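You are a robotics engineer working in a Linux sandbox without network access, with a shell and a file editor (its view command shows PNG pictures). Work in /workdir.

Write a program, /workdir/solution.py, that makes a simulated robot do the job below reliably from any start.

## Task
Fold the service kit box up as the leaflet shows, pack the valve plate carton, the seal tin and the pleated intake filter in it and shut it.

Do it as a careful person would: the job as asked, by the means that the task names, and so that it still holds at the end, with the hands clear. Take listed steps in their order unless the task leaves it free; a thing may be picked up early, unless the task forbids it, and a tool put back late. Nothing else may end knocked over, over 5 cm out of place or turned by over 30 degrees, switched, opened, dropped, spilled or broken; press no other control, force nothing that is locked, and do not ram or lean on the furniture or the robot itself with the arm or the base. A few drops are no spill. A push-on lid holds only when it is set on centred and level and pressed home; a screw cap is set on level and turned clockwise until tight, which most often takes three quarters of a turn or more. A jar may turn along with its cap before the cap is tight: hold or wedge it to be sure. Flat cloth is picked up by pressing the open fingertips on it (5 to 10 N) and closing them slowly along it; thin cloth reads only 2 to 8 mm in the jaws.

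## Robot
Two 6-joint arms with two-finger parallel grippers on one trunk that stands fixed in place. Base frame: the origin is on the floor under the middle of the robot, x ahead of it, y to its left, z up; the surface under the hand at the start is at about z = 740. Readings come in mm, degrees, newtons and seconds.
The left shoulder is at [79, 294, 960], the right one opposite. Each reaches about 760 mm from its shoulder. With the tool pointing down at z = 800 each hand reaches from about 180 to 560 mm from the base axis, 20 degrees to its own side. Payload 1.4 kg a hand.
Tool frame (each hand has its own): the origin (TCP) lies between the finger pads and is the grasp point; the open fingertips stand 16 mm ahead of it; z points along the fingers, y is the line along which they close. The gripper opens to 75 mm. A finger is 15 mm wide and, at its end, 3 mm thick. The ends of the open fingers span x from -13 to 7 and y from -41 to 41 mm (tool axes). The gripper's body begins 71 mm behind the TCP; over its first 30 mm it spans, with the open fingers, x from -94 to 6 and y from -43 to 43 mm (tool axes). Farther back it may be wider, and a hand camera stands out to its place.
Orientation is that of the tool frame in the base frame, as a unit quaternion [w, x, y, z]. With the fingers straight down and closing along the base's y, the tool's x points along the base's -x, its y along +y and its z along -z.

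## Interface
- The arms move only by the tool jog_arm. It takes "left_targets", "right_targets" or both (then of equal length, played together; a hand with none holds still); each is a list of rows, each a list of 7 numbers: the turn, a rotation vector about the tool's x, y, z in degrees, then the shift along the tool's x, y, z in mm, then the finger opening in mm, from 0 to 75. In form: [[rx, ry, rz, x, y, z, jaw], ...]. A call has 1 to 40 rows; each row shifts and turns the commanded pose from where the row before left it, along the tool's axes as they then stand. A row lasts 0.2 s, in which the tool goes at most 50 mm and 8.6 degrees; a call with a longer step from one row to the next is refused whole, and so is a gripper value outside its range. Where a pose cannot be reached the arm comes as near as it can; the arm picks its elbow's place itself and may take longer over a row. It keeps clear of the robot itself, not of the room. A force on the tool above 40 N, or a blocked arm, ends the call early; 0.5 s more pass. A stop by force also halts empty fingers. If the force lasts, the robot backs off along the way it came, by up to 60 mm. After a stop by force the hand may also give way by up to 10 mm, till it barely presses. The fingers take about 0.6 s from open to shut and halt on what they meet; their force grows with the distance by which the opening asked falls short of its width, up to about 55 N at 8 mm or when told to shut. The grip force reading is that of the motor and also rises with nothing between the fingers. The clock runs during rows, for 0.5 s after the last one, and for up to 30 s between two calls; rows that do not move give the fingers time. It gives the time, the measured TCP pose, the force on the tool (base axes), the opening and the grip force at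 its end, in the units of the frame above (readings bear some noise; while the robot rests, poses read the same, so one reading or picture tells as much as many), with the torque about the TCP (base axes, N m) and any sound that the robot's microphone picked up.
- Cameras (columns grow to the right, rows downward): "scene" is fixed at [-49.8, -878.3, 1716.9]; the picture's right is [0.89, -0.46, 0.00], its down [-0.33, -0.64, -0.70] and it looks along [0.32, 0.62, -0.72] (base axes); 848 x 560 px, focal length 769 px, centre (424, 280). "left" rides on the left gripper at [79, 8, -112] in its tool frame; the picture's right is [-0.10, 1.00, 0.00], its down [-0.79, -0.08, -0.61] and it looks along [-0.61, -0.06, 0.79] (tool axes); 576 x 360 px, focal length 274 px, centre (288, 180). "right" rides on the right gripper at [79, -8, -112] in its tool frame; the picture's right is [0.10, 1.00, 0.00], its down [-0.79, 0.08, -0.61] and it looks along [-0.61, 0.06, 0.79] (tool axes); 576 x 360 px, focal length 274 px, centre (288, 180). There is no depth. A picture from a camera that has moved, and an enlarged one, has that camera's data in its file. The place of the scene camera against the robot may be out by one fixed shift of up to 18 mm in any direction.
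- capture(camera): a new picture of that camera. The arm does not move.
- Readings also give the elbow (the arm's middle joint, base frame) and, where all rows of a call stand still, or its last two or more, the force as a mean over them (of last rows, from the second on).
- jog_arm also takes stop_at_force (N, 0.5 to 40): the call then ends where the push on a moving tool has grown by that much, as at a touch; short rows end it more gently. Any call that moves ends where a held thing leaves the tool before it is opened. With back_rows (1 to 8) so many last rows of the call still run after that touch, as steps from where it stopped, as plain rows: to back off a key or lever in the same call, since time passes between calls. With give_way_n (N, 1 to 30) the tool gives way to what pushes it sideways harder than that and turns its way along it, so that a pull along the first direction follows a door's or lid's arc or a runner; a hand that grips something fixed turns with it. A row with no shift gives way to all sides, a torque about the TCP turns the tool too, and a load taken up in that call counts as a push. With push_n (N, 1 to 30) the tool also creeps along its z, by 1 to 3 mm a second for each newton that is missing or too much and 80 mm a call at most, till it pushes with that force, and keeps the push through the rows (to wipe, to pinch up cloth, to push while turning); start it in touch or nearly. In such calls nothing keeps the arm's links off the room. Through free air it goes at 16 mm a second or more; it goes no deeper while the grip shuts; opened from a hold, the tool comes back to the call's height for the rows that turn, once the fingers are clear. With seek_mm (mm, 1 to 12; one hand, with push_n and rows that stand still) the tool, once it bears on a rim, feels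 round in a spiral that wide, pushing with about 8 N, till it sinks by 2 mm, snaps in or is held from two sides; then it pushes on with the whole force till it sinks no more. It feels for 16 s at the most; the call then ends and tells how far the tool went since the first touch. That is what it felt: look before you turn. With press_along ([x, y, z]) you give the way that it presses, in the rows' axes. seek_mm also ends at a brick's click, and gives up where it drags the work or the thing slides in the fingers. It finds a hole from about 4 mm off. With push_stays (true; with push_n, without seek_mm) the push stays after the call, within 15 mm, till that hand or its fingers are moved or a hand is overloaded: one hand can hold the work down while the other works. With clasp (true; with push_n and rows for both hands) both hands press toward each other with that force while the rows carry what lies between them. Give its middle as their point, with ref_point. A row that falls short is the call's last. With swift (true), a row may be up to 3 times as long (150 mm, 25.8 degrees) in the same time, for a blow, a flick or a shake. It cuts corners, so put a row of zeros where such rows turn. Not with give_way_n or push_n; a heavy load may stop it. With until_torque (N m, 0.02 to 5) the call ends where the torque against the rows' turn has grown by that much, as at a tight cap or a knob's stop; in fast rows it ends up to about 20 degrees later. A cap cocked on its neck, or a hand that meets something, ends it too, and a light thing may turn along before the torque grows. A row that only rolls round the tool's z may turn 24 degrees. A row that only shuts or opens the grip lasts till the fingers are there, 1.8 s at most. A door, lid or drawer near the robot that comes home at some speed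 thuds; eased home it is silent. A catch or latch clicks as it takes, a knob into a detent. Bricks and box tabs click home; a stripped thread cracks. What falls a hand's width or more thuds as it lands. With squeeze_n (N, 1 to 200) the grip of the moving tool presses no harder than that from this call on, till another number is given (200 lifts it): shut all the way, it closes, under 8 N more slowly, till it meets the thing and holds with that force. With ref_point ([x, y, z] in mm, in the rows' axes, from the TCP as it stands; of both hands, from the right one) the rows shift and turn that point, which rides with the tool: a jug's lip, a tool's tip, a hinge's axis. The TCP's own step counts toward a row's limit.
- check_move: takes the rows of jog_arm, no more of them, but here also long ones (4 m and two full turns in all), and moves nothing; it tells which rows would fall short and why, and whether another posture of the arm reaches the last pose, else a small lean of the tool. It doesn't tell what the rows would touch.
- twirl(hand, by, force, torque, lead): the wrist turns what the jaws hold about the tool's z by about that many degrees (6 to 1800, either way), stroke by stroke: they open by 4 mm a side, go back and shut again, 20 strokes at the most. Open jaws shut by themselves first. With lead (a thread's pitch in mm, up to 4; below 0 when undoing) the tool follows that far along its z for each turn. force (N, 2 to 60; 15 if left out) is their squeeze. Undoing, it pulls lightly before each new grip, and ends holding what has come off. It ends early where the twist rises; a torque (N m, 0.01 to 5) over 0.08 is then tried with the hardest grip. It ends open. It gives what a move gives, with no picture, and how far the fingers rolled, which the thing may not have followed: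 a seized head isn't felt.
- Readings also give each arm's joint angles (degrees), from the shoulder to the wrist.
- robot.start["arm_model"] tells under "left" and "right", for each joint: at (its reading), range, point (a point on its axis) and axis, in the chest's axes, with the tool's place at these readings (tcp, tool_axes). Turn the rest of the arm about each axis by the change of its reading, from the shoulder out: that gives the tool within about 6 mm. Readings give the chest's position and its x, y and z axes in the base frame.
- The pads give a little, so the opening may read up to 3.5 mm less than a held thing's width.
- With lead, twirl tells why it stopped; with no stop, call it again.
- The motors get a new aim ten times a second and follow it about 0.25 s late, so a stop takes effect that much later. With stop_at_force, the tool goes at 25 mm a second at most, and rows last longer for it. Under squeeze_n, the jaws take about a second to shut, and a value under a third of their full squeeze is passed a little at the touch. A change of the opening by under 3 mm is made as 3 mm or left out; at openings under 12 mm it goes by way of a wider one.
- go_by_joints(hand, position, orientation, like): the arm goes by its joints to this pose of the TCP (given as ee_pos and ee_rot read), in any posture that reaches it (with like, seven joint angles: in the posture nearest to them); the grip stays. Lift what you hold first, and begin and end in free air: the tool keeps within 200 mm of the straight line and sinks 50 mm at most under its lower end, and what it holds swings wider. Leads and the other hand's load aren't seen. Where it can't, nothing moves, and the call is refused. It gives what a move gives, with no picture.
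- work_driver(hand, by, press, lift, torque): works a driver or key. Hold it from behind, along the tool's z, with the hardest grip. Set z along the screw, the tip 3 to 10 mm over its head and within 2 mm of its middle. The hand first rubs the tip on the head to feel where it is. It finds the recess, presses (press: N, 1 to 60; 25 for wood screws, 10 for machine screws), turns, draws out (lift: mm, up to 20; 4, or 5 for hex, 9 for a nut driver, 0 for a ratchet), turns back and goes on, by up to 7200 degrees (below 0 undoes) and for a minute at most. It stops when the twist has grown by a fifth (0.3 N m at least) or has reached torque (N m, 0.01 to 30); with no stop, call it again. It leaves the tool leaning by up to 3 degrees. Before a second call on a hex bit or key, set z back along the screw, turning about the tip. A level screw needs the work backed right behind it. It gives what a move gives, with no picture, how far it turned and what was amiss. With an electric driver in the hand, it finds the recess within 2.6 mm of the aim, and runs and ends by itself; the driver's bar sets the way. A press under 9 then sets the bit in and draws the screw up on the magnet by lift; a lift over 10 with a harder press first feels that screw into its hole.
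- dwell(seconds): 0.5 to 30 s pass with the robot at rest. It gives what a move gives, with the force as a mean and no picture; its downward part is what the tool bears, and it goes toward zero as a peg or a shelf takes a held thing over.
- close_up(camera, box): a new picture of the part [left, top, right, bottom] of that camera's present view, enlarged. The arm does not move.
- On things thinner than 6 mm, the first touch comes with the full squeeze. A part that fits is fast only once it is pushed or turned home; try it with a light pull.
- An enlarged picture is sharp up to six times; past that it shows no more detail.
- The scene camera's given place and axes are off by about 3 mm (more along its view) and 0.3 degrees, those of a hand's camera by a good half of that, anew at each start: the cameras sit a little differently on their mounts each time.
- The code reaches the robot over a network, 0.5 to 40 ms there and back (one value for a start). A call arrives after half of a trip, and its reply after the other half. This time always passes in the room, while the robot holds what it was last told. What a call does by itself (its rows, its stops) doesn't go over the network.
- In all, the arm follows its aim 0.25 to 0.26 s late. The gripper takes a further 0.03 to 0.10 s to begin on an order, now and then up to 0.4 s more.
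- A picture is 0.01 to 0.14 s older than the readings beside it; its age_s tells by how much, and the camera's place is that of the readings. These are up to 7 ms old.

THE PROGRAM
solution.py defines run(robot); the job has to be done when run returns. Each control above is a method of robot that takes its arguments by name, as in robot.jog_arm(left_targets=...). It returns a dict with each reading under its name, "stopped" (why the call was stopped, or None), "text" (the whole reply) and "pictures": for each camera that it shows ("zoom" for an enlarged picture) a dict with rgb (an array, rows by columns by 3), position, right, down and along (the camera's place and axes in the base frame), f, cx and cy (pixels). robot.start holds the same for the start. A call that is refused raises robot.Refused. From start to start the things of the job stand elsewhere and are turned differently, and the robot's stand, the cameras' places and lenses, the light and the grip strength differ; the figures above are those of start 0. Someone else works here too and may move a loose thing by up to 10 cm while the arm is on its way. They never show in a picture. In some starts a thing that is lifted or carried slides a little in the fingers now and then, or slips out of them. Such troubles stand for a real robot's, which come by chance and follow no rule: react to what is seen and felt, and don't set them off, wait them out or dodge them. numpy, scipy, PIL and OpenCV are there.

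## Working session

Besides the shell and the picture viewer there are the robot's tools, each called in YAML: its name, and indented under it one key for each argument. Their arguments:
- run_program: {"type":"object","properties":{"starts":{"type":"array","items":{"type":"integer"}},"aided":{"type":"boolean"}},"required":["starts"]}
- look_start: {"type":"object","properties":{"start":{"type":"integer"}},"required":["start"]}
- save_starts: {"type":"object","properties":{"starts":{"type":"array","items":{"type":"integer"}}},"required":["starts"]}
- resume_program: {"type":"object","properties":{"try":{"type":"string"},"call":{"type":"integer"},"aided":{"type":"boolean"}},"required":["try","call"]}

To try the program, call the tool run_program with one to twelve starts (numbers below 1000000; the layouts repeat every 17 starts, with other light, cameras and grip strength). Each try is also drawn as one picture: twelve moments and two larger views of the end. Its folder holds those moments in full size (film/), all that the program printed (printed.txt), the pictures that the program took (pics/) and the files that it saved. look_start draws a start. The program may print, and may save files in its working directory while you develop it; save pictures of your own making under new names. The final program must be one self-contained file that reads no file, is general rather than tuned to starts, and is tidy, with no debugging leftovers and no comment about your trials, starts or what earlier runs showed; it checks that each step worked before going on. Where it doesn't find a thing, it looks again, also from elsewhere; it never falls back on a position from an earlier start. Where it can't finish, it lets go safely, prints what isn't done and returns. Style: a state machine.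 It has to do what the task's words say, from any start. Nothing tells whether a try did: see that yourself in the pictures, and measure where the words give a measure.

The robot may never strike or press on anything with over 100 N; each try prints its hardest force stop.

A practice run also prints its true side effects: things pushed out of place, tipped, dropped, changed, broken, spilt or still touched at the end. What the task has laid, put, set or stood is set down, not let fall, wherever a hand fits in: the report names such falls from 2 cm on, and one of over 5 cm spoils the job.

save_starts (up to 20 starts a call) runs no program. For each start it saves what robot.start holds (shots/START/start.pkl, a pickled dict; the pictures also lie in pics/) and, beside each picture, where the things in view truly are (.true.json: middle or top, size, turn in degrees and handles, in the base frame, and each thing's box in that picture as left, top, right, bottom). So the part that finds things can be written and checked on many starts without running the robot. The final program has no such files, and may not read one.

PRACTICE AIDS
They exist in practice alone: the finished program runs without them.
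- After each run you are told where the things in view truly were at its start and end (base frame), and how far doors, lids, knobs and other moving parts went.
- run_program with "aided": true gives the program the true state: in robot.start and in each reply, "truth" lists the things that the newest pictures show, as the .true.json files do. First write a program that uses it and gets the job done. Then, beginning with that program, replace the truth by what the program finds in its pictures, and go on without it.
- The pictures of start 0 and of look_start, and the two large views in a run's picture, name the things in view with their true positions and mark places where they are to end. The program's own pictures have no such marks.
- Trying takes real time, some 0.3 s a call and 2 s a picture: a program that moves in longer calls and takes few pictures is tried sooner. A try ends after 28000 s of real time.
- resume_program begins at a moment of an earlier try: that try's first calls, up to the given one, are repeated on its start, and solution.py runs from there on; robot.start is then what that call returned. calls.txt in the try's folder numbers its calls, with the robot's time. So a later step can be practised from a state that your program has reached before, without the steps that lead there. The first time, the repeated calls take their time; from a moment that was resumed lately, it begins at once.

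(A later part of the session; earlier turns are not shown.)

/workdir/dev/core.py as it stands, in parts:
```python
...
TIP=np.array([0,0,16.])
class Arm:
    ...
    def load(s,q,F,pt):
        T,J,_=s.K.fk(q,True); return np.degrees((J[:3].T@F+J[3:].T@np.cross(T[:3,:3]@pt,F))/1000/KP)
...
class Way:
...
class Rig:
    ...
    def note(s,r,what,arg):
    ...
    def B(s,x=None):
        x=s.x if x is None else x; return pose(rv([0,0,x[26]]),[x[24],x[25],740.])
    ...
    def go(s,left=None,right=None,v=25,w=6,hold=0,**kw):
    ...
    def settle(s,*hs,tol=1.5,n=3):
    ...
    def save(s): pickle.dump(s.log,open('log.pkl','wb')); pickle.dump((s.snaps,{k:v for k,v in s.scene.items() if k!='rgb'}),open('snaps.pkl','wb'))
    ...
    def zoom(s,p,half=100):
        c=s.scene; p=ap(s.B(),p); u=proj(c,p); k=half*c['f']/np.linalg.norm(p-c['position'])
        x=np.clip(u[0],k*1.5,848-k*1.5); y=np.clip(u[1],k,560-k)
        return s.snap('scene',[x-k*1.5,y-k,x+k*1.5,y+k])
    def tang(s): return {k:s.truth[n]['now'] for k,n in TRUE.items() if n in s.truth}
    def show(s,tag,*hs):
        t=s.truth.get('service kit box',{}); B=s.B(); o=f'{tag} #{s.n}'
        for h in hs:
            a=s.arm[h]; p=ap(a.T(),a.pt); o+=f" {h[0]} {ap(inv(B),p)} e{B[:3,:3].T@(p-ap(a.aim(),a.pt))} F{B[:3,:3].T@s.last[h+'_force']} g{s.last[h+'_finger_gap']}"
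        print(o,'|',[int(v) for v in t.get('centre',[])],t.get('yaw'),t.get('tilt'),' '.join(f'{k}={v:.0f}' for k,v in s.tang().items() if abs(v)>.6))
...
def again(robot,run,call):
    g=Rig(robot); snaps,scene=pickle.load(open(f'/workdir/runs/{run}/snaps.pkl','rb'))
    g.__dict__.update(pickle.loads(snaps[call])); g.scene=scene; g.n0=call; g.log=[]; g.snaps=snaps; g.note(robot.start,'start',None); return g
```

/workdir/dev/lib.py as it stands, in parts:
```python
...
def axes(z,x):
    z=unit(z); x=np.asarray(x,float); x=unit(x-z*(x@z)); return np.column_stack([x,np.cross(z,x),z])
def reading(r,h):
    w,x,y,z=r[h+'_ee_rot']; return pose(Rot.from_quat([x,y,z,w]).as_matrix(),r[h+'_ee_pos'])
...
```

resume_program:
  try: "016_start6"
  call: 28
  aided: true

```text
start 6: the program ran to its end; ended at 49 s after 8 calls; force stops 0; side effects: kit box left side is still touched; picture: runs/017_start6/film.png
truly, at the start (base frame, mm): service kit box middle [384.0, -87.0, 741.0], turned 168.0 degrees; valve plate carton middle [414.0, -471.0, 749.0], turned 103.0 degrees; service kit box inside top [383.0, -89.0, 743.0], turned 168.0 degrees; seal tin middle [338.0, 272.0, 750.0], turned 96.0 degrees; pleated intake filter middle [457.0, 211.0, 751.0], turned 125.0 degrees; service kit box lid middle [345.0, -270.0, 741.0], turned to 0.0 degrees (shut 90.0, open 0.0); service kit box back wall middle [364.0, -181.0, 741.0], turned to -0.0 degrees (shut 90.0, open 0.0); service kit box right front ear middle [295.0, 31.0, 741.0], turned to -0.0 degrees (shut 90.0, open 0.0); service kit box right lid wing middle [247.0, -252.0, 741.0], turned to 0.0 degrees (shut 90.0, open 0.0); service kit box right back ear middle [256.0, -158.0, 741.0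], turned to 0.0 degrees (shut 90.0, open 0.0); service kit box inner wall middle [414.0, 60.0, 741.0], turned to 0.0 degrees (shut 90.0, open 0.0); service kit box wall top middle [409.0, 33.0, 741.0], turned to -0.0 degrees (shut 90.0, open 0.0); service kit box lid flap middle [328.0, -354.0, 741.0], turned to 0.0 degrees (shut 90.0, open 0.0); service kit box left lid wing middle [443.0, -293.0, 741.0], turned to 0.0 degrees (shut 90.0, open 0.0); service kit box front wall middle [403.0, 7.0, 741.0], turned to -0.0 degrees (shut 90.0, open 0.0); service kit box left back ear middle [472.0, -203.0, 741.0], turned to 0.0 degrees (shut 90.0, open 0.0)
truly, at the end (base frame, mm): service kit box middle [371.0, -88.0, 741.0], turned 170.0 degrees; valve plate carton middle [414.0, -471.0, 749.0], turned 103.0 degrees; service kit box inside top [371.0, -90.0, 743.0], turned 170.0 degrees; seal tin middle [338.0, 272.0, 750.0], turned 96.0 degrees; pleated intake filter middle [457.0, 211.0, 751.0], turned 125.0 degrees; service kit box left side middle [476.0, -106.0, 756.0], turned to 35.8 degrees (shut 90.0, open 0.0); service kit box left front ear middle [492.0, -10.0, 756.0], turned to 0.0 degrees (shut 90.0, open 0.0); service kit box left back ear middle [460.0, -200.0, 756.0], turned to 0.0 degrees (shut 90.0, open 0.0); service kit box front wall middle [388.0, 6.0, 742.0], turned to 0.3 degrees (shut 90.0, open 0.0); service kit box back wall middle [355.0, -183.0, 741.0], turned to 0.0 degrees (shut 90.0, open 0.0); service kit box wall top middle [392.0, 33.0, 742.0], turned to -0.0 degrees (shut 90.0, open 0.0); service kit box inner wall middle [397.0, 60.0, 742.0], turned to -0.0 degrees (shut 90.0, open 0.0); service kit box left lid wing middle [438.0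, -292.0, 742.0], turned to 0.1 degrees (shut 90.0, open 0.0); service kit box right side middle [262.0, -69.0, 742.0], turned to 0.1 degrees (shut 90.0, open 0.0); service kit box lid middle [340.0, -272.0, 742.0], turned to -0.0 degrees (shut 90.0, open 0.0); service kit box right front ear middle [279.0, 27.0, 742.0], turned to 0.2 degrees (shut 90.0, open 0.0)
truly, parts that move: service kit box lid turns from 90 (shut) to 0 (open) degrees: 0 at the start, -0.1 to 0 on the way, -0 at the end; service kit box back wall turns from 90 (shut) to 0 (open) degrees: -0 at the start, -0 to 0.1 on the way, 0 at the end; service kit box right front ear turns from 90 (shut) to 0 (open) degrees: -0 at the start, -0 to 0.2 on the way, 0.2 at the end; service kit box right lid wing turns from 90 (shut) to 0 (open) degrees: 0 at the start, 0 to 0 on the way, 0 at the end; service kit box right back ear turns from 90 (shut) to 0 (open) degrees: 0 at the start, 0 to 0 on the way, 0 at the end; service kit box inner wall turns from 90 (shut) to 0 (open) degrees: 0 at the start, 0 to 0 on the way, -0 at the end; service kit box wall top turns from 90 (shut) to 0 (open) degrees: -0 at the start, -0 to -0 on the way, -0 at the end; service kit box lid flap turns from 90 (shut) to 0 (open) degrees: 0 at the start, 0 to 0 on the way, 0 at the end
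rel 29 [ -65.4   12.3 -122.8   60.6] gap 75.0 ff 0.1 F [-0.8  0.4 -5.3] {'side-': 24.9} [380.0, -88.0, 741.0] 169.0
down 30 [ -71.7    6.2 -146.4    8.6] gap 74.7 ff 0.1 F [ 1.4  1.2 17.7] {'side-': 24.9} [380.0, -88.0, 741.0] 169.0
0 66 31 [ -72.7    6.7 -138.7    7.9] gap 66.0 ff 0.1 F [-3.4 -4.  17.4] {'side-': 24.9} [380.0, -88.0, 741.0] 169.0
8 60 32 [ -72.1    7.6 -131.6   17.4] gap 60.3 ff 0.3 F [-5.1 -4.3 13.7] {'side-': 37.6} [380.0, -88.0, 741.0] 169.0
15 50 33 [ -77.5    8.  -126.    22.8] gap 50.7 ff 4.5 F [-4.4 -3.6 11.1] {'side-': 45.4} [378.0, -88.0, 741.0] 169.0
15 40 34 [ -83.4    8.1 -124.9   22.1] gap 43.8 ff 4.0 F [-6.8 -3.5  9.9] {'side-': 42.8} [374.0, -88.0, 741.0] 170.0
10 25 35 [ -88.8    7.7 -129.    19.7] gap 42.0 ff 7.4 F [ 1.   3.6 12.6] {'side-': 40.7} [374.0, -88.0, 741.0] 170.0
90 36 [ -94.6   14.3 -126.6   17.3] gap 32.1 ff 9.2 F [-0.4  1.7  7.8] {'side-': 35.8} [371.0, -88.0, 741.0] 170.0
```

```bash
cd /workdir; cat > solution.py <<'E'
import sys; sys.path.insert(0,'/workdir/dev')
from core import *
def run(robot):
    cur={h:reading(robot.start,h) for h in H}
    def rows(h,Ts,jaw):
        c=cur[h]; o=[]
        for T in Ts:
            D=inv(c)@T; c=T; o.append([*map(float,tov(D[:3,:3])),*map(float,D[:3,3]),jaw])
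        return o
    def tool(p,tilt,az,xaz):
        t,a,b=np.radians([tilt,az,xaz]); z=[np.sin(t)*np.cos(a),np.sin(t)*np.sin(a),-np.cos(t)]
        R0=axes([0,0,-1],[np.cos(b),np.sin(b),0]); R=rv(tilt*np.array([np.sin(a),-np.cos(a),0]))@R0
        return at(R,p)
    first=True
    for tl,tr,xl,xr,dx in [(0,0,180,180,0),(15,15,180,180,0),(30,30,180,180,0),(0,30,180,180,0),(0,0,90,-90,0),(15,15,90,-90,0),(30,30,90,-90,0),(0,0,-135,135,0),(20,20,-135,135,0),(0,0,90,180,0),(0,0,180,180,1),(15,15,180,180,1),(30,30,180,180,1)]:
        ds=np.r_[300,np.arange(300,-1,-10)]
        L=[tool([380-dx*d/2,(1-dx)*d/2,790],tl,-90,xl) for d in ds]; R=[tool([380+dx*d/2,-(1-dx)*d/2,790],tr,90,xr) for d in ds]
        L[0]=tool([380,200,850],tl,-90,xl); R[0]=tool([380,-200,850],tr,90,xr)
        r=robot.check_move(left_targets=rows('left',L,0.),right_targets=rows('right',R,0.))
        if first: print(r['text'][:700],r.keys()); first=False
        m=re.findall(r'rows? (\d+)',r['text'])
        print(tl,tr,xl,xr,dx,'->',[ds[min(int(k),len(ds))-1] for k in m[:2]],r['text'][:160].replace('\n',' '))
E
```

```text
(no output)
```

run_program:
  starts: [6]

```text
start 6: the program ran to its end; ended at 0 s after 13 calls; force stops 0; side effects: none; picture: runs/018_start6/film.png
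truly, at the start (base frame, mm): service kit box middle [384.0, -87.0, 741.0], turned 168.0 degrees; valve plate carton middle [414.0, -471.0, 749.0], turned 103.0 degrees; service kit box inside top [383.0, -89.0, 743.0], turned 168.0 degrees; seal tin middle [338.0, 272.0, 750.0], turned 96.0 degrees; pleated intake filter middle [457.0, 211.0, 751.0], turned 125.0 degrees; service kit box lid middle [345.0, -270.0, 741.0], turned to 0.0 degrees (shut 90.0, open 0.0); service kit box back wall middle [364.0, -181.0, 741.0], turned to -0.0 degrees (shut 90.0, open 0.0); service kit box right front ear middle [295.0, 31.0, 741.0], turned to -0.0 degrees (shut 90.0, open 0.0); service kit box right lid wing middle [247.0, -252.0, 741.0], turned to 0.0 degrees (shut 90.0, open 0.0); service kit box right back ear middle [256.0, -158.0, 741.0], turned to 0.0 degrees (shut 90.0, open 0.0); service kit box inner wall middle [414.0, 60.0, 741.0], turned to 0.0 degrees (shut 90.0, open 0.0); service kit box wall top middle [409.0, 33.0, 741.0], turned to -0.0 degrees (shut 90.0, open 0.0); service kit box lid flap middle [328.0, -354.0, 741.0], turned to 0.0 degrees (shut 90.0, open 0.0); service kit box left lid wing middle [443.0, -293.0, 741.0], turned to 0.0 degrees (shut 90.0, open 0.0); service kit box front wall middle [403.0, 7.0, 741.0], turned to -0.0 degrees (shut 90.0, open 0.0); service kit box left back ear middle [472.0, -203.0, 741.0], turned to 0.0 degrees (shut 90.0, open 0.0)
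truly, at the end (base frame, mm): service kit box middle [384.0, -87.0, 741.0], turned 168.0 degrees; valve plate carton middle [414.0, -471.0, 749.0], turned 103.0 degrees; service kit box inside top [383.0, -89.0, 743.0], turned 168.0 degrees; seal tin middle [338.0, 272.0, 750.0], turned 96.0 degrees; pleated intake filter middle [457.0, 211.0, 751.0], turned 125.0 degrees; service kit box lid middle [345.0, -270.0, 741.0], turned to 0.0 degrees (shut 90.0, open 0.0); service kit box back wall middle [364.0, -181.0, 741.0], turned to -0.0 degrees (shut 90.0, open 0.0); service kit box right front ear middle [295.0, 31.0, 741.0], turned to -0.0 degrees (shut 90.0, open 0.0); service kit box right lid wing middle [247.0, -252.0, 741.0], turned to 0.0 degrees (shut 90.0, open 0.0); service kit box right back ear middle [256.0, -158.0, 741.0], turned to 0.0 degrees (shut 90.0, open 0.0); service kit box inner wall middle [414.0, 60.0, 741.0], turned to 0.0 degrees (shut 90.0, open 0.0); service kit box wall top middle [409.0, 33.0, 741.0], turned to -0.0 degrees (shut 90.0, open 0.0); service kit box lid flap middle [328.0, -354.0, 741.0], turned to 0.0 degrees (shut 90.0, open 0.0); service kit box left lid wing middle [443.0, -293.0, 741.0], turned to 0.0 degrees (shut 90.0, open 0.0); service kit box front wall middle [403.0, 7.0, 741.0], turned to -0.0 degrees (shut 90.0, open 0.0); service kit box left back ear middle [472.0, -203.0, 741.0], turned to 0.0 degrees (shut 90.0, open 0.0)
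truly, parts that move: service kit box lid turns from 90 (shut) to 0 (open) degrees: 0 at the start, 0 to 0 on the way, 0 at the end; service kit box back wall turns from 90 (shut) to 0 (open) degrees: -0 at the start, -0 to -0 on the way, -0 at the end; service kit box right front ear turns from 90 (shut) to 0 (open) degrees: -0 at the start, -0 to -0 on the way, -0 at the end; service kit box right lid wing turns from 90 (shut) to 0 (open) degrees: 0 at the start, 0 to 0 on the way, 0 at the end; service kit box right back ear turns from 90 (shut) to 0 (open) degrees: 0 at the start, 0 to 0 on the way, 0 at the end; service kit box inner wall turns from 90 (shut) to 0 (open) degrees: 0 at the start, 0 to 0 on the way, 0 at the end; service kit box wall top turns from 90 (shut) to 0 (open) degrees: -0 at the start, -0 to -0 on the way, -0 at the end; service kit box lid flap turns from 90 (shut) to 0 (open) degrees: 0 at the start, 0 to 0 on the way, 0 at the end
every row is in reach dict_keys(['stopped', 'text', 'every row is in reach', 'pictures'])
0 0 180 180 0 -> [] every row is in reach
15 15 180 180 0 -> [] every row is in reach
30 30 180 180 0 -> [] every row is in reach
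0 30 180 180 0 -> [] every row is in reach
0 0 90 -90 0 -> [np.int64(240), np.int64(240)] left hand would fall short: row 8 (row 8: the arm would meet the other arm; short by 3.0 mm and 0.0 degrees; another posture of the arm reaches the last pose)
15 15 90 -90 0 -> [np.int64(140), np.int64(140)] left hand would fall short: row 18 (row 18: the arm would meet the other arm; short by 4.0 mm and 0.0 degrees; another posture of the arm reaches the last pose)
30 30 90 -90 0 -> [np.int64(40), np.int64(40)] left hand would fall short: row 28 (row 28: the arm would meet the other arm; short by 3.0 mm and 0.0 degrees; another posture of the arm reaches the last pose)
0 0 -135 135 0 -> [] every row is in reach
20 20 -135 135 0 -> [] every row is in reach
0 0 90 180 0 -> [] every row is in reach
0 0 180 180 1 -> [np.int64(210), np.int64(210)] left hand would fall short: row 11, 12, 13, 14, 15, 16, 17, 18, 19 (row 11: the arm would meet the other arm; short by 4.0 mm and 0.0 degrees; another posture o
15 15 180 180 1 -> [np.int64(300), np.int64(300)] right hand would fall short: row 2, 3, 4, 5, 6, 7, 8 (row 2: the arm can't take that pose from this posture; short by 42.0 mm and 0.0 degrees; another posture o
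30 30 180 180 1 -> [np.int64(300), np.int64(300)] right hand would fall short: row 2 (row 2: the arm can't take that pose from this posture; short by 8.0 mm and 0.0 degrees; another posture of the arm reaches t
```

```bash
cd /workdir; cat > solution.py <<'E'
import sys; sys.path.insert(0,'/workdir/dev')
from core import *
def run(robot):
    g=Rig(robot)
    def rows(h,Ts,jaw):
        c=g.arm[h].cmd; o=[]
        for T in Ts:
            D=inv(c)@T; c=T; o.append([*map(float,tov(D[:3,:3])),*map(float,D[:3,3]),jaw])
        return o
    def tool(p,tilt,az,xaz):
        t,a,b=np.radians([tilt,az,xaz])
        R0=axes([0,0,-1],[np.cos(b),np.sin(b),0]); R=rv(tilt*np.array([np.sin(a),-np.cos(a),0]))@R0
        return at(R,p)
    g.go(left=Way(tool([330,330,850],0,0,180),jaw=0),v=45,w=8)
    out=[]
    for tr,xr in [(0,180),(20,180),(35,180),(0,135),(20,135),(0,-135),(0,-90),(20,-90),(20,110)]:
        try: g.go(right=Way(tool([380,-40,800],tr,90,xr),jaw=0),v=45,w=8,hold=1)
        except RuntimeError: continue
        o=f'R tilt {tr} x {xr}:'
        for tl,xl in [(0,180),(20,180),(35,180),(0,-135),(20,-135),(0,135),(0,90),(20,90),(20,-110)]:
            ds=np.r_[np.arange(330,-1,-10)]
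            L=[tool([380,-40+d,800],tl,-90,xl) for d in ds]
            r=robot.check_move(left_targets=rows('left',L,0.))
            m=re.findall(r'row (\d+): the arm (would meet the other|[a-z\' ]+)',r['text'])
            o+=f" L{tl}/{xl}:{ds[int(m[0][0])-1] if m else '-'}{'' if not m or 'other' in m[0][1] else '!'}"
        print(o)
E
```

```text
(no output)
```

run_program:
  starts: [6]
  aided: true

```text
start 6: the program ran to its end; ended at 24 s after 91 calls; force stops 0; side effects: none; picture: runs/019_start6/film.png
truly, at the start (base frame, mm): service kit box middle [384.0, -87.0, 741.0], turned 168.0 degrees; valve plate carton middle [414.0, -471.0, 749.0], turned 103.0 degrees; service kit box inside top [383.0, -89.0, 743.0], turned 168.0 degrees; seal tin middle [338.0, 272.0, 750.0], turned 96.0 degrees; pleated intake filter middle [457.0, 211.0, 751.0], turned 125.0 degrees; service kit box lid middle [345.0, -270.0, 741.0], turned to 0.0 degrees (shut 90.0, open 0.0); service kit box back wall middle [364.0, -181.0, 741.0], turned to -0.0 degrees (shut 90.0, open 0.0); service kit box right front ear middle [295.0, 31.0, 741.0], turned to -0.0 degrees (shut 90.0, open 0.0); service kit box right lid wing middle [247.0, -252.0, 741.0], turned to 0.0 degrees (shut 90.0, open 0.0); service kit box right back ear middle [256.0, -158.0, 741.0], turned to 0.0 degrees (shut 90.0, open 0.0); service kit box inner wall middle [414.0, 60.0, 741.0], turned to 0.0 degrees (shut 90.0, open 0.0); service kit box wall top middle [409.0, 33.0, 741.0], turned to -0.0 degrees (shut 90.0, open 0.0); service kit box lid flap middle [328.0, -354.0, 741.0], turned to 0.0 degrees (shut 90.0, open 0.0); service kit box left lid wing middle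 [443.0, -293.0, 741.0], turned to 0.0 degrees (shut 90.0, open 0.0); service kit box front wall middle [403.0, 7.0, 741.0], turned to -0.0 degrees (shut 90.0, open 0.0); service kit box left back ear middle [472.0, -203.0, 741.0], turned to 0.0 degrees (shut 90.0, open 0.0)
truly, at the end (base frame, mm): service kit box middle [384.0, -87.0, 741.0], turned 168.0 degrees; valve plate carton middle [414.0, -471.0, 749.0], turned 103.0 degrees; service kit box inside top [383.0, -89.0, 743.0], turned 168.0 degrees; seal tin middle [338.0, 272.0, 750.0], turned 96.0 degrees; pleated intake filter middle [457.0, 211.0, 751.0], turned 125.0 degrees; service kit box front wall middle [403.0, 7.0, 741.0], turned to -0.0 degrees (shut 90.0, open 0.0); service kit box wall top middle [409.0, 33.0, 741.0], turned to -0.0 degrees (shut 90.0, open 0.0); service kit box right side middle [275.0, -65.0, 741.0], turned to 0.0 degrees (shut 90.0, open 0.0); service kit box inner wall middle [414.0, 60.0, 741.0], turned to 0.0 degrees (shut 90.0, open 0.0); service kit box right front ear middle [295.0, 31.0, 741.0], turned to -0.0 degrees (shut 90.0, open 0.0); service kit box left side middle [492.0, -110.0, 741.0], turned to 0.0 degrees (shut 90.0, open 0.0); service kit box left front ear middle [512.0, -14.0, 741.0], turned to -0.0 degrees (shut 90.0, open 0.0); service kit box back wall middle [364.0, -181.0, 741.0], turned to -0.0 degrees (shut 90.0, open 0.0); service kit box right back ear middle [256.0, -158.0, 741.0], turned to 0.0 degrees (shut 90.0, open 0.0); service kit box left back ear middle [472.0, -203.0, 741.0], turned to 0.0 degrees (shut 90.0, open 0.0); service kit box lid middle [345.0, -270.0, 741.0], turned to 0.0 degrees (shut 90.0, open 0.0)
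truly, parts that move: service kit box lid turns from 90 (shut) to 0 (open) degrees: 0 at the start, 0 to 0 on the way, 0 at the end; service kit box back wall turns from 90 (shut) to 0 (open) degrees: -0 at the start, -0 to -0 on the way, -0 at the end; service kit box right front ear turns from 90 (shut) to 0 (open) degrees: -0 at the start, -0 to -0 on the way, -0 at the end; service kit box right lid wing turns from 90 (shut) to 0 (open) degrees: 0 at the start, 0 to 0 on the way, 0 at the end; service kit box right back ear turns from 90 (shut) to 0 (open) degrees: 0 at the start, 0 to 0 on the way, 0 at the end; service kit box inner wall turns from 90 (shut) to 0 (open) degrees: 0 at the start, 0 to 0 on the way, 0 at the end; service kit box wall top turns from 90 (shut) to 0 (open) degrees: -0 at the start, -0 to -0 on the way, -0 at the end; service kit box lid flap turns from 90 (shut) to 0 (open) degrees: 0 at the start, 0 to 0 on the way, 0 at the end
R tilt 0 x 180: L0/180:140 L20/180:80 L35/180:40 L0/-135:110 L20/-135:50 L0/135:170 L0/90:170 L20/90:100 L20/-110:30
R tilt 20 x 180: L0/180:70 L20/180:10 L35/180:- L0/-135:40 L20/-135:- L0/135:100 L0/90:90 L20/90:20 L20/-110:-
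R tilt 35 x 180: L0/180:20 L20/180:- L35/180:- L0/-135:- L20/-135:- L0/135:50 L0/90:50 L20/90:- L20/-110:-
R tilt 0 x 135: L0/180:110 L20/180:50 L35/180:0 L0/-135:80 L20/-135:20 L0/135:150 L0/90:140 L20/90:70 L20/-110:0
R tilt 20 x 135: L0/180:50 L20/180:- L35/180:- L0/-135:10 L20/-135:- L0/135:70 L0/90:70 L20/90:0 L20/-110:-
R tilt 0 x -135: L0/180:160 L20/180:100 L35/180:60 L0/-135:140 L20/-135:70 L0/135:200 L0/90:210 L20/90:150 L20/-110:70
R tilt 0 x -90: L0/180:160 L20/180:90 L35/180:50 L0/-135:130 L20/-135:70 L0/135:190 L0/90:220 L20/90:160 L20/-110:80
R tilt 20 x -90: L0/180:90 L20/180:30 L35/180:- L0/-135:70 L20/-135:10 L0/135:130 L0/90:160 L20/90:100 L20/-110:20
R tilt 20 x 110: L0/180:30 L20/180:- L35/180:- L0/-135:10 L20/-135:- L0/135:70 L0/90:90 L20/90:30 L20/-110:-
```

```bash
cd /workdir
cat > solution.py <<'E'
import sys; sys.path.insert(0,'/workdir/dev')
from core import *
def run(robot):
    g=again(robot,'017_start6',29)
    try: main(g)
    except RuntimeError: pass
    g.save()
def main(g):
    W=g.way; h='right'; go=lambda ws,**k:g.go(**{h:ws},**k)
    zl,xl=[0,0,-1],[0,1,0]; S=-1
    def tips(tag,least=0):
        a=g.arm[h]; p=ap(inv(g.B())@a.T(),TIP); t=g.truth['service kit box']
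        print(tag,g.n,p,'F',g.B()[:3,:3].T@g.last[h+'_force'],{k:v for k,v in g.tang().items() if abs(v)>.6},t['centre'],t['yaw'],t.get('tilt'))
        if g.tang()['side-']<least: raise RuntimeError
        g.x[24:]=[*t['centre'][:2],t['yaw']]
    tips('start')
    def V(x,z,jaw=0): return W([S*x,0,z+4],zl,xl,jaw=jaw)
    go([V(130,70),V(145,40),V(145,8)],hold=1); g.settle(h); tips('by')
    def A(th,over=12):
        t=np.radians(th); return V(86.5+48.5*np.cos(t)+3,48.5*np.sin(t)-over)
    for th in (25,35,45,60,75,90,105,120):
        go([A(th-5 if th>25 else th),A(th)],v=5,hold=1); tips(th)
    g.zoom([S*90,0,20],70)
E
```

```text
(no output)
```

resume_program:
  try: "017_start6"
  call: 29
  aided: true

```text
start 6: the program ran to its end; ended at 56 s after 13 calls; force stops 0; side effects: none; picture: runs/020_start6/film.png
truly, at the start (base frame, mm): service kit box middle [384.0, -87.0, 741.0], turned 168.0 degrees; valve plate carton middle [414.0, -471.0, 749.0], turned 103.0 degrees; service kit box inside top [383.0, -89.0, 743.0], turned 168.0 degrees; seal tin middle [338.0, 272.0, 750.0], turned 96.0 degrees; pleated intake filter middle [457.0, 211.0, 751.0], turned 125.0 degrees; service kit box lid middle [345.0, -270.0, 741.0], turned to 0.0 degrees (shut 90.0, open 0.0); service kit box back wall middle [364.0, -181.0, 741.0], turned to -0.0 degrees (shut 90.0, open 0.0); service kit box right front ear middle [295.0, 31.0, 741.0], turned to -0.0 degrees (shut 90.0, open 0.0); service kit box right lid wing middle [247.0, -252.0, 741.0], turned to 0.0 degrees (shut 90.0, open 0.0); service kit box right back ear middle [256.0, -158.0, 741.0], turned to 0.0 degrees (shut 90.0, open 0.0); service kit box inner wall middle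 [414.0, 60.0, 741.0], turned to 0.0 degrees (shut 90.0, open 0.0); service kit box wall top middle [409.0, 33.0, 741.0], turned to -0.0 degrees (shut 90.0, open 0.0); service kit box lid flap middle [328.0, -354.0, 741.0], turned to 0.0 degrees (shut 90.0, open 0.0); service kit box left lid wing middle [443.0, -293.0, 741.0], turned to 0.0 degrees (shut 90.0, open 0.0); service kit box front wall middle [403.0, 7.0, 741.0], turned to -0.0 degrees (shut 90.0, open 0.0); service kit box left back ear middle [472.0, -203.0, 741.0], turned to 0.0 degrees (shut 90.0, open 0.0)
truly, at the end (base frame, mm): service kit box middle [384.0, -87.0, 741.0], turned 168.0 degrees; valve plate carton middle [414.0, -471.0, 749.0], turned 103.0 degrees; service kit box inside top [384.0, -89.0, 743.0], turned 168.0 degrees; seal tin middle [338.0, 272.0, 750.0], turned 96.0 degrees; pleated intake filter middle [457.0, 211.0, 751.0], turned 125.0 degrees; service kit box left side middle [491.0, -111.0, 749.0], turned to 18.3 degrees (shut 90.0, open 0.0); service kit box left front ear middle [512.0, -15.0, 749.0], turned to 0.1 degrees (shut 90.0, open 0.0); service kit box left back ear middle [471.0, -204.0, 749.0], turned to 0.1 degrees (shut 90.0, open 0.0); service kit box front wall middle [404.0, 6.0, 742.0], turned to 0.2 degrees (shut 90.0, open 0.0); service kit box back wall middle [364.0, -181.0, 741.0], turned to -0.0 degrees (shut 90.0, open 0.0); service kit box wall top middle [410.0, 33.0, 742.0], turned to -0.0 degrees (shut 90.0, open 0.0); service kit box inner wall middle [416.0, 59.0, 742.0], turned to -0.0 degrees (shut 90.0, open 0.0); service kit box right side middle [276.0, -64.0, 742.0], turned to 0.1 degrees (shut 90.0, open 0.0); service kit box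 left lid wing middle [442.0, -294.0, 742.0], turned to 1.3 degrees (shut 90.0, open 0.0); service kit box right front ear middle [297.0, 31.0, 742.0], turned to 0.2 degrees (shut 90.0, open 0.0); service kit box right back ear middle [256.0, -157.0, 742.0], turned to 0.1 degrees (shut 90.0, open 0.0)
truly, parts that move: service kit box lid turns from 90 (shut) to 0 (open) degrees: 0 at the start, -0.1 to 0.8 on the way, 0 at the end; service kit box back wall turns from 90 (shut) to 0 (open) degrees: -0 at the start, -0 to 2.4 on the way, -0 at the end; service kit box right front ear turns from 90 (shut) to 0 (open) degrees: -0 at the start, -0 to 0.2 on the way, 0.2 at the end; service kit box right lid wing turns from 90 (shut) to 0 (open) degrees: 0 at the start, 0 to 0 on the way, 0 at the end; service kit box right back ear turns from 90 (shut) to 0 (open) degrees: 0 at the start, 0 to 0.1 on the way, 0.1 at the end; service kit box inner wall turns from 90 (shut) to 0 (open) degrees: 0 at the start, 0 to 0 on the way, -0 at the end; service kit box wall top turns from 90 (shut) to 0 (open) degrees: -0 at the start, -0 to -0 on the way, -0 at the end; service kit box lid flap turns from 90 (shut) to 0 (open) degrees: 0 at the start, 0 to 0 on the way, 0 at the end
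start 29 [-93.9  -1.5  36.6] F [-0.7  1.  -4. ] {'side-': 24.9} [380.0, -88.0, 741.0] 169.0 0
by 33 [-142.9    0.9    9.7] F [4.5 2.  1.6] {'back': 2.4, 'lid': 0.8, 'side-': 9.0, 'wing-': 1.3} [385.0, -88.0, 755.0] 168.0 9
25 34 [-136.6   -3.2   14.8] F [-9.1 -8.2 -0.3] {'lid': 0.8, 'side-': 9.1, 'wing-': 1.3} [384.0, -87.0, 748.0] 168.0 4
35 35 [-134.9   -2.    20.2] F [-12.2  -8.7  -1.5] {'side-': 11.7, 'wing-': 1.3} [384.0, -87.0, 741.0] 168.0 0
45 36 [-127.3    0.2   23.6] F [-11.3  -8.3  -3.1] {'side-': 18.2, 'wing-': 1.3} [384.0, -87.0, 741.0] 168.0 0
60 37 [-115.8    0.1   31. ] F [-10.5  -7.5  -1.9] {'side-': 18.3, 'wing-': 1.3} [384.0, -87.0, 741.0] 168.0 0
75 38 [-104.2    0.3   36.5] F [-9.5 -7.3 -2. ] {'side-': 18.3, 'wing-': 1.3} [384.0, -87.0, 741.0] 168.0 0
90 39 [-91.6   0.5  38.7] F [-9.8 -7.8 -1.9] {'side-': 18.3, 'wing-': 1.3} [384.0, -87.0, 741.0] 168.0 0
105 40 [-79.2  -0.6  36.6] F [-9.  -7.4 -2.1] {'side-': 18.3, 'wing-': 1.3} [384.0, -87.0, 741.0] 168.0 0
120 41 [-68.   -0.4  32. ] F [-7.6 -7.4 -1.7] {'side-': 18.3, 'wing-': 1.3} [384.0, -87.0, 741.0] 168.0 0
```

```bash
cd /workdir; ls runs/020_start6/film runs/020_start6/pics; cat runs/020_start6/calls.txt | tail -14
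```

```text
runs/020_start6/film:
00_35s.png
01_35s.png
02_42s.png
03_42s.png
04_42s.png
05_48s.png
06_48s.png
07_53s.png
08_53s.png
09_53s.png
10_56s.png
11_56s.png

runs/020_start6/pics:
056_zoom.json
056_zoom.png
29 39.1 s jog_arm
30 42.3 s jog_arm
31 43.3 s jog_arm
32 44.3 s jog_arm
33 45.2 s jog_arm
34 46.5 s jog_arm
35 47.6 s jog_arm
36 48.8 s jog_arm
37 50.1 s jog_arm
38 51.5 s jog_arm
39 52.8 s jog_arm
40 54.1 s jog_arm
41 55.5 s jog_arm
42 55.5 s close_up
```

View /workdir/runs/020_start6/film.png

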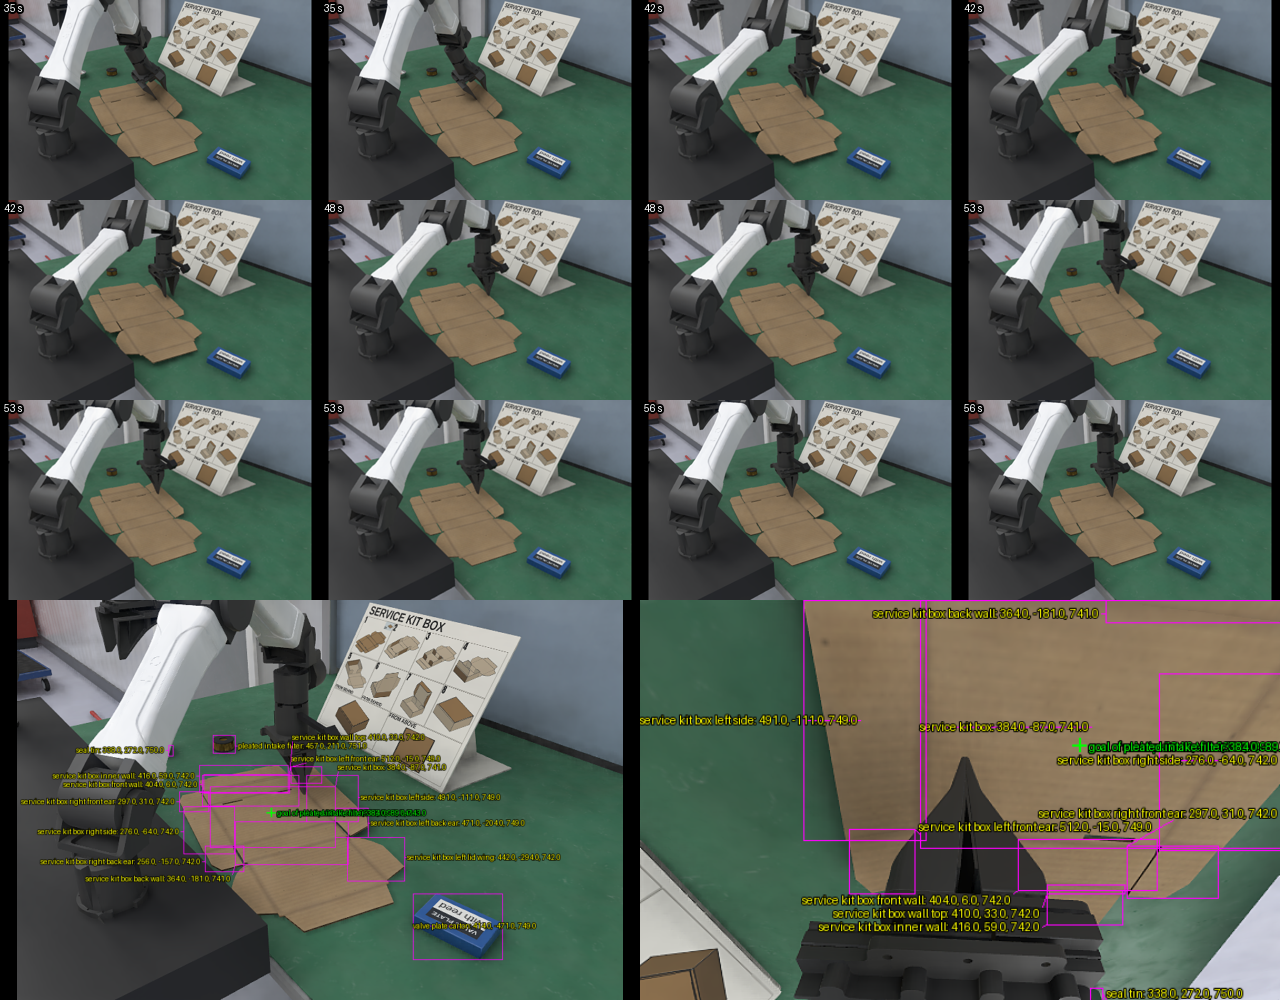

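```bash
cd /workdir; cat > solution.py <<'E'
import sys; sys.path.insert(0,'/workdir/dev')
from core import *
def run(robot):
    g=again(robot,'016_start6',28)
    try: main(g)
    except RuntimeError: pass
    g.save()
def main(g):
    W=g.way; h='right'; go=lambda ws,**k:g.go(**{h:ws},**k)
    zl,xl=[0,0,-1],[0,1,0]; S=-1
    sg=np.sign(axes(zl,xl)[0,1])*S
    def P(t,jaw,F,k=-1,z=5,cmd=None,x=68):
        t=np.radians(t); w=W([S*x,0,z],[S*np.sin(t),0,-np.cos(t)],xl,F=[0,0,-F],jaw=jaw if cmd is None else cmd,pt=[0,-sg*jaw/2,16]); w.pt=np.array([0,k*sg*jaw/2,16]); return w
    def tips(tag,least=0):
        a=g.arm[h]; p=ap(inv(g.B())@a.T(),TIP); t=g.truth['service kit box']
        print(tag,g.n,p,'F',g.B()[:3,:3].T@g.last[h+'_force'],{k:v for k,v in g.tang().items() if abs(v)>.6},t['centre'],t['yaw'],t.get('tilt'))
        if g.tang()['side-']<least: raise RuntimeError
        g.x[24:]=[*t['centre'][:2],t['yaw']]
    g.note(g.r.dwell(seconds=15),'dwell',5); tips('held')
    go([P(40,75,0,x=65,z=15)],hold=1); tips('rel')
    def V(x,z,jaw=0): return W([S*x,0,z+4],zl,xl,jaw=jaw)
    go([V(100,70),V(155,60),V(155,8)],hold=1); g.settle(h); tips('by')
    def A(th,over=14):
        t=np.radians(th); return V(86.5+48.5*np.cos(t)+8,48.5*np.sin(t)-over)
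    for th in (25,35,45,60,75,90,105,120):
        go([A(th-5 if th>25 else th),A(th)],v=5,hold=1); tips(th)
    g.zoom([S*90,0,20],70)
E
```

```text
(no output)
```

resume_program:
  try: "016_start6"
  call: 28
  aided: true

```text
start 6: the program ran to its end; ended at 63 s after 6 calls; force stops 1, the hardest at 40 N; side effects: none; picture: runs/021_start6/film.png
truly, at the start (base frame, mm): service kit box middle [384.0, -87.0, 741.0], turned 168.0 degrees; valve plate carton middle [414.0, -471.0, 749.0], turned 103.0 degrees; service kit box inside top [383.0, -89.0, 743.0], turned 168.0 degrees; seal tin middle [338.0, 272.0, 750.0], turned 96.0 degrees; pleated intake filter middle [457.0, 211.0, 751.0], turned 125.0 degrees; service kit box lid middle [345.0, -270.0, 741.0], turned to 0.0 degrees (shut 90.0, open 0.0); service kit box back wall middle [364.0, -181.0, 741.0], turned to -0.0 degrees (shut 90.0, open 0.0); service kit box right front ear middle [295.0, 31.0, 741.0], turned to -0.0 degrees (shut 90.0, open 0.0); service kit box right lid wing middle [247.0, -252.0, 741.0], turned to 0.0 degrees (shut 90.0, open 0.0); service kit box right back ear middle [256.0, -158.0, 741.0], turned to 0.0 degrees (shut 90.0, open 0.0); service kit box inner wall middle [414.0, 60.0, 741.0], turned to 0.0 degrees (shut 90.0, open 0.0); service kit box wall top middle [409.0, 33.0, 741.0], turned to -0.0 degrees (shut 90.0, open 0.0); service kit box lid flap middle [328.0, -354.0, 741.0], turned to 0.0 degrees (shut 90.0, open 0.0); service kit box left lid wing middle [443.0, -293.0, 741.0], turned to 0.0 degrees (shut 90.0, open 0.0); service kit box front wall middle [403.0, 7.0, 741.0], turned to -0.0 degrees (shut 90.0, open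 0.0); service kit box left back ear middle [472.0, -203.0, 741.0], turned to 0.0 degrees (shut 90.0, open 0.0)
truly, at the end (base frame, mm): service kit box middle [373.0, -89.0, 741.0], turned 169.0 degrees; valve plate carton middle [414.0, -471.0, 749.0], turned 103.0 degrees; service kit box inside top [373.0, -91.0, 743.0], turned 169.0 degrees; seal tin middle [338.0, 272.0, 750.0], turned 96.0 degrees; pleated intake filter middle [457.0, 211.0, 751.0], turned 125.0 degrees; service kit box left side middle [480.0, -110.0, 751.0], turned to 24.4 degrees (shut 90.0, open 0.0); service kit box left front ear middle [497.0, -14.0, 751.0], turned to 0.0 degrees (shut 90.0, open 0.0); service kit box left back ear middle [462.0, -203.0, 751.0], turned to 0.0 degrees (shut 90.0, open 0.0); service kit box front wall middle [391.0, 5.0, 742.0], turned to 0.1 degrees (shut 90.0, open 0.0); service kit box back wall middle [355.0, -184.0, 741.0], turned to 0.0 degrees (shut 90.0, open 0.0); service kit box wall top middle [396.0, 32.0, 742.0], turned to -0.0 degrees (shut 90.0, open 0.0); service kit box left lid wing middle [436.0, -294.0, 742.0], turned to 0.2 degrees (shut 90.0, open 0.0); service kit box inner wall middle [401.0, 58.0, 742.0], turned to -0.0 degrees (shut 90.0, open 0.0); service kit box lid middle [338.0, -272.0, 741.0], turned to -0.0 degrees (shut 90.0, open 0.0); service kit box right side middle [264.0, -69.0, 742.0], turned to 0.2 degrees (shut 90.0, open 0.0); box leaflet middle [780.0, -16.0, 873.0], turned -94.0 degrees
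truly, parts that move: service kit box lid turns from 90 (shut) to 0 (open) degrees: 0 at the start, -0.1 to 0 on the way, -0 at the end; service kit box back wall turns from 90 (shut) to 0 (open) degrees: -0 at the start, -0 to 0.1 on the way, 0 at the end; service kit box right front ear turns from 90 (shut) to 0 (open) degrees: -0 at the start, -0 to 0.2 on the way, 0.1 at the end; service kit box right lid wing turns from 90 (shut) to 0 (open) degrees: 0 at the start, 0 to 0 on the way, 0 at the end; service kit box right back ear turns from 90 (shut) to 0 (open) degrees: 0 at the start, 0 to 0 on the way, 0 at the end; service kit box inner wall turns from 90 (shut) to 0 (open) degrees: 0 at the start, 0 to 0 on the way, -0 at the end; service kit box wall top turns from 90 (shut) to 0 (open) degrees: -0 at the start, -0 to -0 on the way, -0 at the end; service kit box lid flap turns from 90 (shut) to 0 (open) degrees: 0 at the start, 0 to 0 on the way, 0 at the end
held 29 [-100.7  -10.6   19.3] F [-1.   0.6 20.6] {'side-': 56.6} [383.0, -87.0, 741.0] 169.0 0
rel 30 [-95.3  -1.5  37.6] F [-1.7  0.7 -3.7] {'side-': 30.5} [380.0, -88.0, 741.0] 169.0 0
TEXT ['stops so far: 1, the hardest at 40 N', 'stopped in row 2 (right hand): the force on the tool passed its limit at 40 N (the readings are from after the stop); the commanded pose is now the measured one']
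STOP stopped in row 2 (right hand): the force on the tool passed its limit at 40 N (the readings are from after the stop); the commanded pose is now the measured one
```

```bash
cd /workdir; cat dev/jl.py; cat runs/021_start6/calls.txt; python - <<'E'
import sys; sys.path.insert(0,'dev')
from core import *
L=pickle.load(open('runs/021_start6/log.pkl','rb'))
for w,arg,r,a in L:
    print(w,r['right_ee_pos'],r['right_force'],'qr',a['right']['qr'],'qd',a['right']['qd'],'qc',a['right']['qc'])
print(np.array(L[-1][1][0]['right_targets']))
E
```

```text
import sys
from off import *
np.set_printoptions(precision=2)
L=pickle.load(open(f'../runs/{sys.argv[1]}/log.pkl','rb')); h=sys.argv[2]; a,b=int(sys.argv[3]),int(sys.argv[4]); p=L[0][3][h]
for i,l in enumerate(L):
    d=l[3][h]
    if a<=i<=b and l[0] in('jog','dwell'): print(i,l[2]['clock'],'dqc',d['qc']-p['qc'],'dqr',d['qr']-p['qr'],'lag',d['qc']-d['qr'],'err',d['qr']-d['qd'])
    p=d
1 4.2 s jog_arm
2 4.2 s capture
3 4.3 s capture
4 5.8 s jog_arm
5 5.8 s capture
6 7.0 s jog_arm
7 8.0 s jog_arm
8 8.9 s jog_arm
9 9.8 s jog_arm
10 11.6 s jog_arm
11 11.6 s close_up
12 11.6 s capture
13 12.9 s jog_arm
14 14.4 s jog_arm
15 15.6 s jog_arm
16 17.1 s jog_arm
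17 18.6 s jog_arm
18 20.9 s jog_arm
19 22.4 s jog_arm
20 23.5 s jog_arm
21 25.0 s jog_arm
22 26.4 s jog_arm
23 27.9 s jog_arm
24 30.5 s jog_arm
25 31.8 s jog_arm
26 33.2 s jog_arm
27 35.4 s jog_arm
28 37.3 s jog_arm
29 52.9 s dwell
30 54.6 s jog_arm
31 59.8 s jog_arm
32 60.7 s jog_arm
33 61.6 s jog_arm
34 62.7 s jog_arm
start [470.7, -83.0, 770.5] [1.7, 0.2, 20.4] qr [ 41.7  44.1 109.9  -6.4 119.1 -52.6] qd [ 41.8  44.7 109.9  -6.2 122.8 -53.3] qc [ 42.   50.6 114.    2.7 111.1 -49.9]
dwell [470.5, -82.9, 770.6] [0.9, -0.8, 20.6] qr [ 41.9  44.1 110.   -6.7 119.4 -52.6] qd [ 41.8  44.7 109.9  -6.2 122.8 -53.3] qc [ 42.   50.6 114.    2.7 111.1 -49.9]
jog [463.7, -90.1, 789.0] [1.5, -1.0, -3.7] qr [ 41.8  41.1 108.1   2.7 120.  -50.9] qd [ 41.9  40.6 108.8   2.5 120.2 -51.3] qc [ 42.1  39.4 107.7   3.  119.6 -50.7]
jog [541.9, -97.7, 779.1] [-1.4, -0.1, 0.9] qr [ 26.9  78.9  22.7  75.3  90.  -58.8] qd [ 26.9  78.9  26.8  73.9  90.1 -58.8] qc [ 26.6  77.7  27.3  73.6  89.6 -59.1]
jog [527.2, -105.6, 757.3] [9.7, 5.9, 1.0] qr [ 26.9  78.5  28.8  73.5  90.2 -58.9] qd [ 26.9  78.9  26.8  73.9  90.1 -58.8] qc [ 26.6  77.7  31.3  72.2  90.6 -59.1]
jog [532.7, -102.7, 763.9] [3.1, 2.5, 0.8] qr [ 26.9  78.9  26.3  74.2  90.2 -58.8] qd [ 26.9  78.9  26.8  73.9  90.1 -58.8] qc [ 26.6  80.   25.7  74.4  90.6 -59.1]
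jog [528.5, -103.9, 757.5] [-0.5, -0.8, -0.3] qr [ 27.   78.9  27.9  73.6  90.2 -58.7] qd [ 26.9  78.9  26.8  73.9  90.1 -58.8] qc [ 26.6  80.   28.2  73.6  90.6 -59.1]
[[-1.5  0.9 -0.   3.9  6.7 10.3  0. ]
 [-0.  -0.  -0.   0.   0.   0.   0. ]]
```

```bash
cd /workdir; cat > solution.py <<'E'
import sys; sys.path.insert(0,'/workdir/dev')
from core import *
def run(robot):
    g=again(robot,'021_start6',30)
    try: main(g)
    except RuntimeError: pass
    g.save()
def main(g):
    W=g.way; h='right'; go=lambda ws,**k:g.go(**{h:ws},**k)
    zl,xl=[0,0,-1],[0,1,0]; S=-1
    sg=np.sign(axes(zl,xl)[0,1])*S; OUT=[0,sg*37.5,16]
    def tips(tag,least=0):
        a=g.arm[h]; p=ap(inv(g.B())@a.T(),OUT); t=g.truth['service kit box']
        print(tag,g.n,p,'F',g.B()[:3,:3].T@g.last[h+'_force'],{k:v for k,v in g.tang().items() if abs(v)>.6},t['centre'],t['yaw'],t.get('tilt'))
        if g.tang()['side-']<least: raise RuntimeError
    def V(x,z,jaw=75): return W([S*x,0,z+4],zl,xl,jaw=jaw,pt=OUT)
    go([V(145,60),V(145,8)],hold=1,left=None) ; tips('by')
    def A(th,over=16):
        t=np.radians(th); return V(86.5+48.5*np.cos(t)+2,48.5*np.sin(t)-over)
    for th in (30,45,60,75,90):
        go([A(th-7 if th>30 else th),A(th)],v=5,hold=1); tips(th)
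    go([V(145,10)],hold=1); tips('back')
    g.go(left=[W([40,-150,150],[0,.34,-.94],[1,0,0],jaw=75),W([0,-45,30],[0,.34,-.94],[1,.0,0],jaw=0)],v=45,w=8,hold=1)
    g.go(left=[W([0,-45,5],[0,.34,-.94],[1,.0,0],F=[0,0,-12])],v=8,hold=1); g.show('hold','left')
    g.zoom([0,0,20],150)
    for top in (90,120,150):
        for th in range(30,top+1,15):
            go([A(th-7 if th>30 else th),A(th)],v=5); tips(th)
        go([A(t) for t in range(top,30,-15)]+[V(145,10)],hold=1); tips('back')
E
```

```text
(no output)
```

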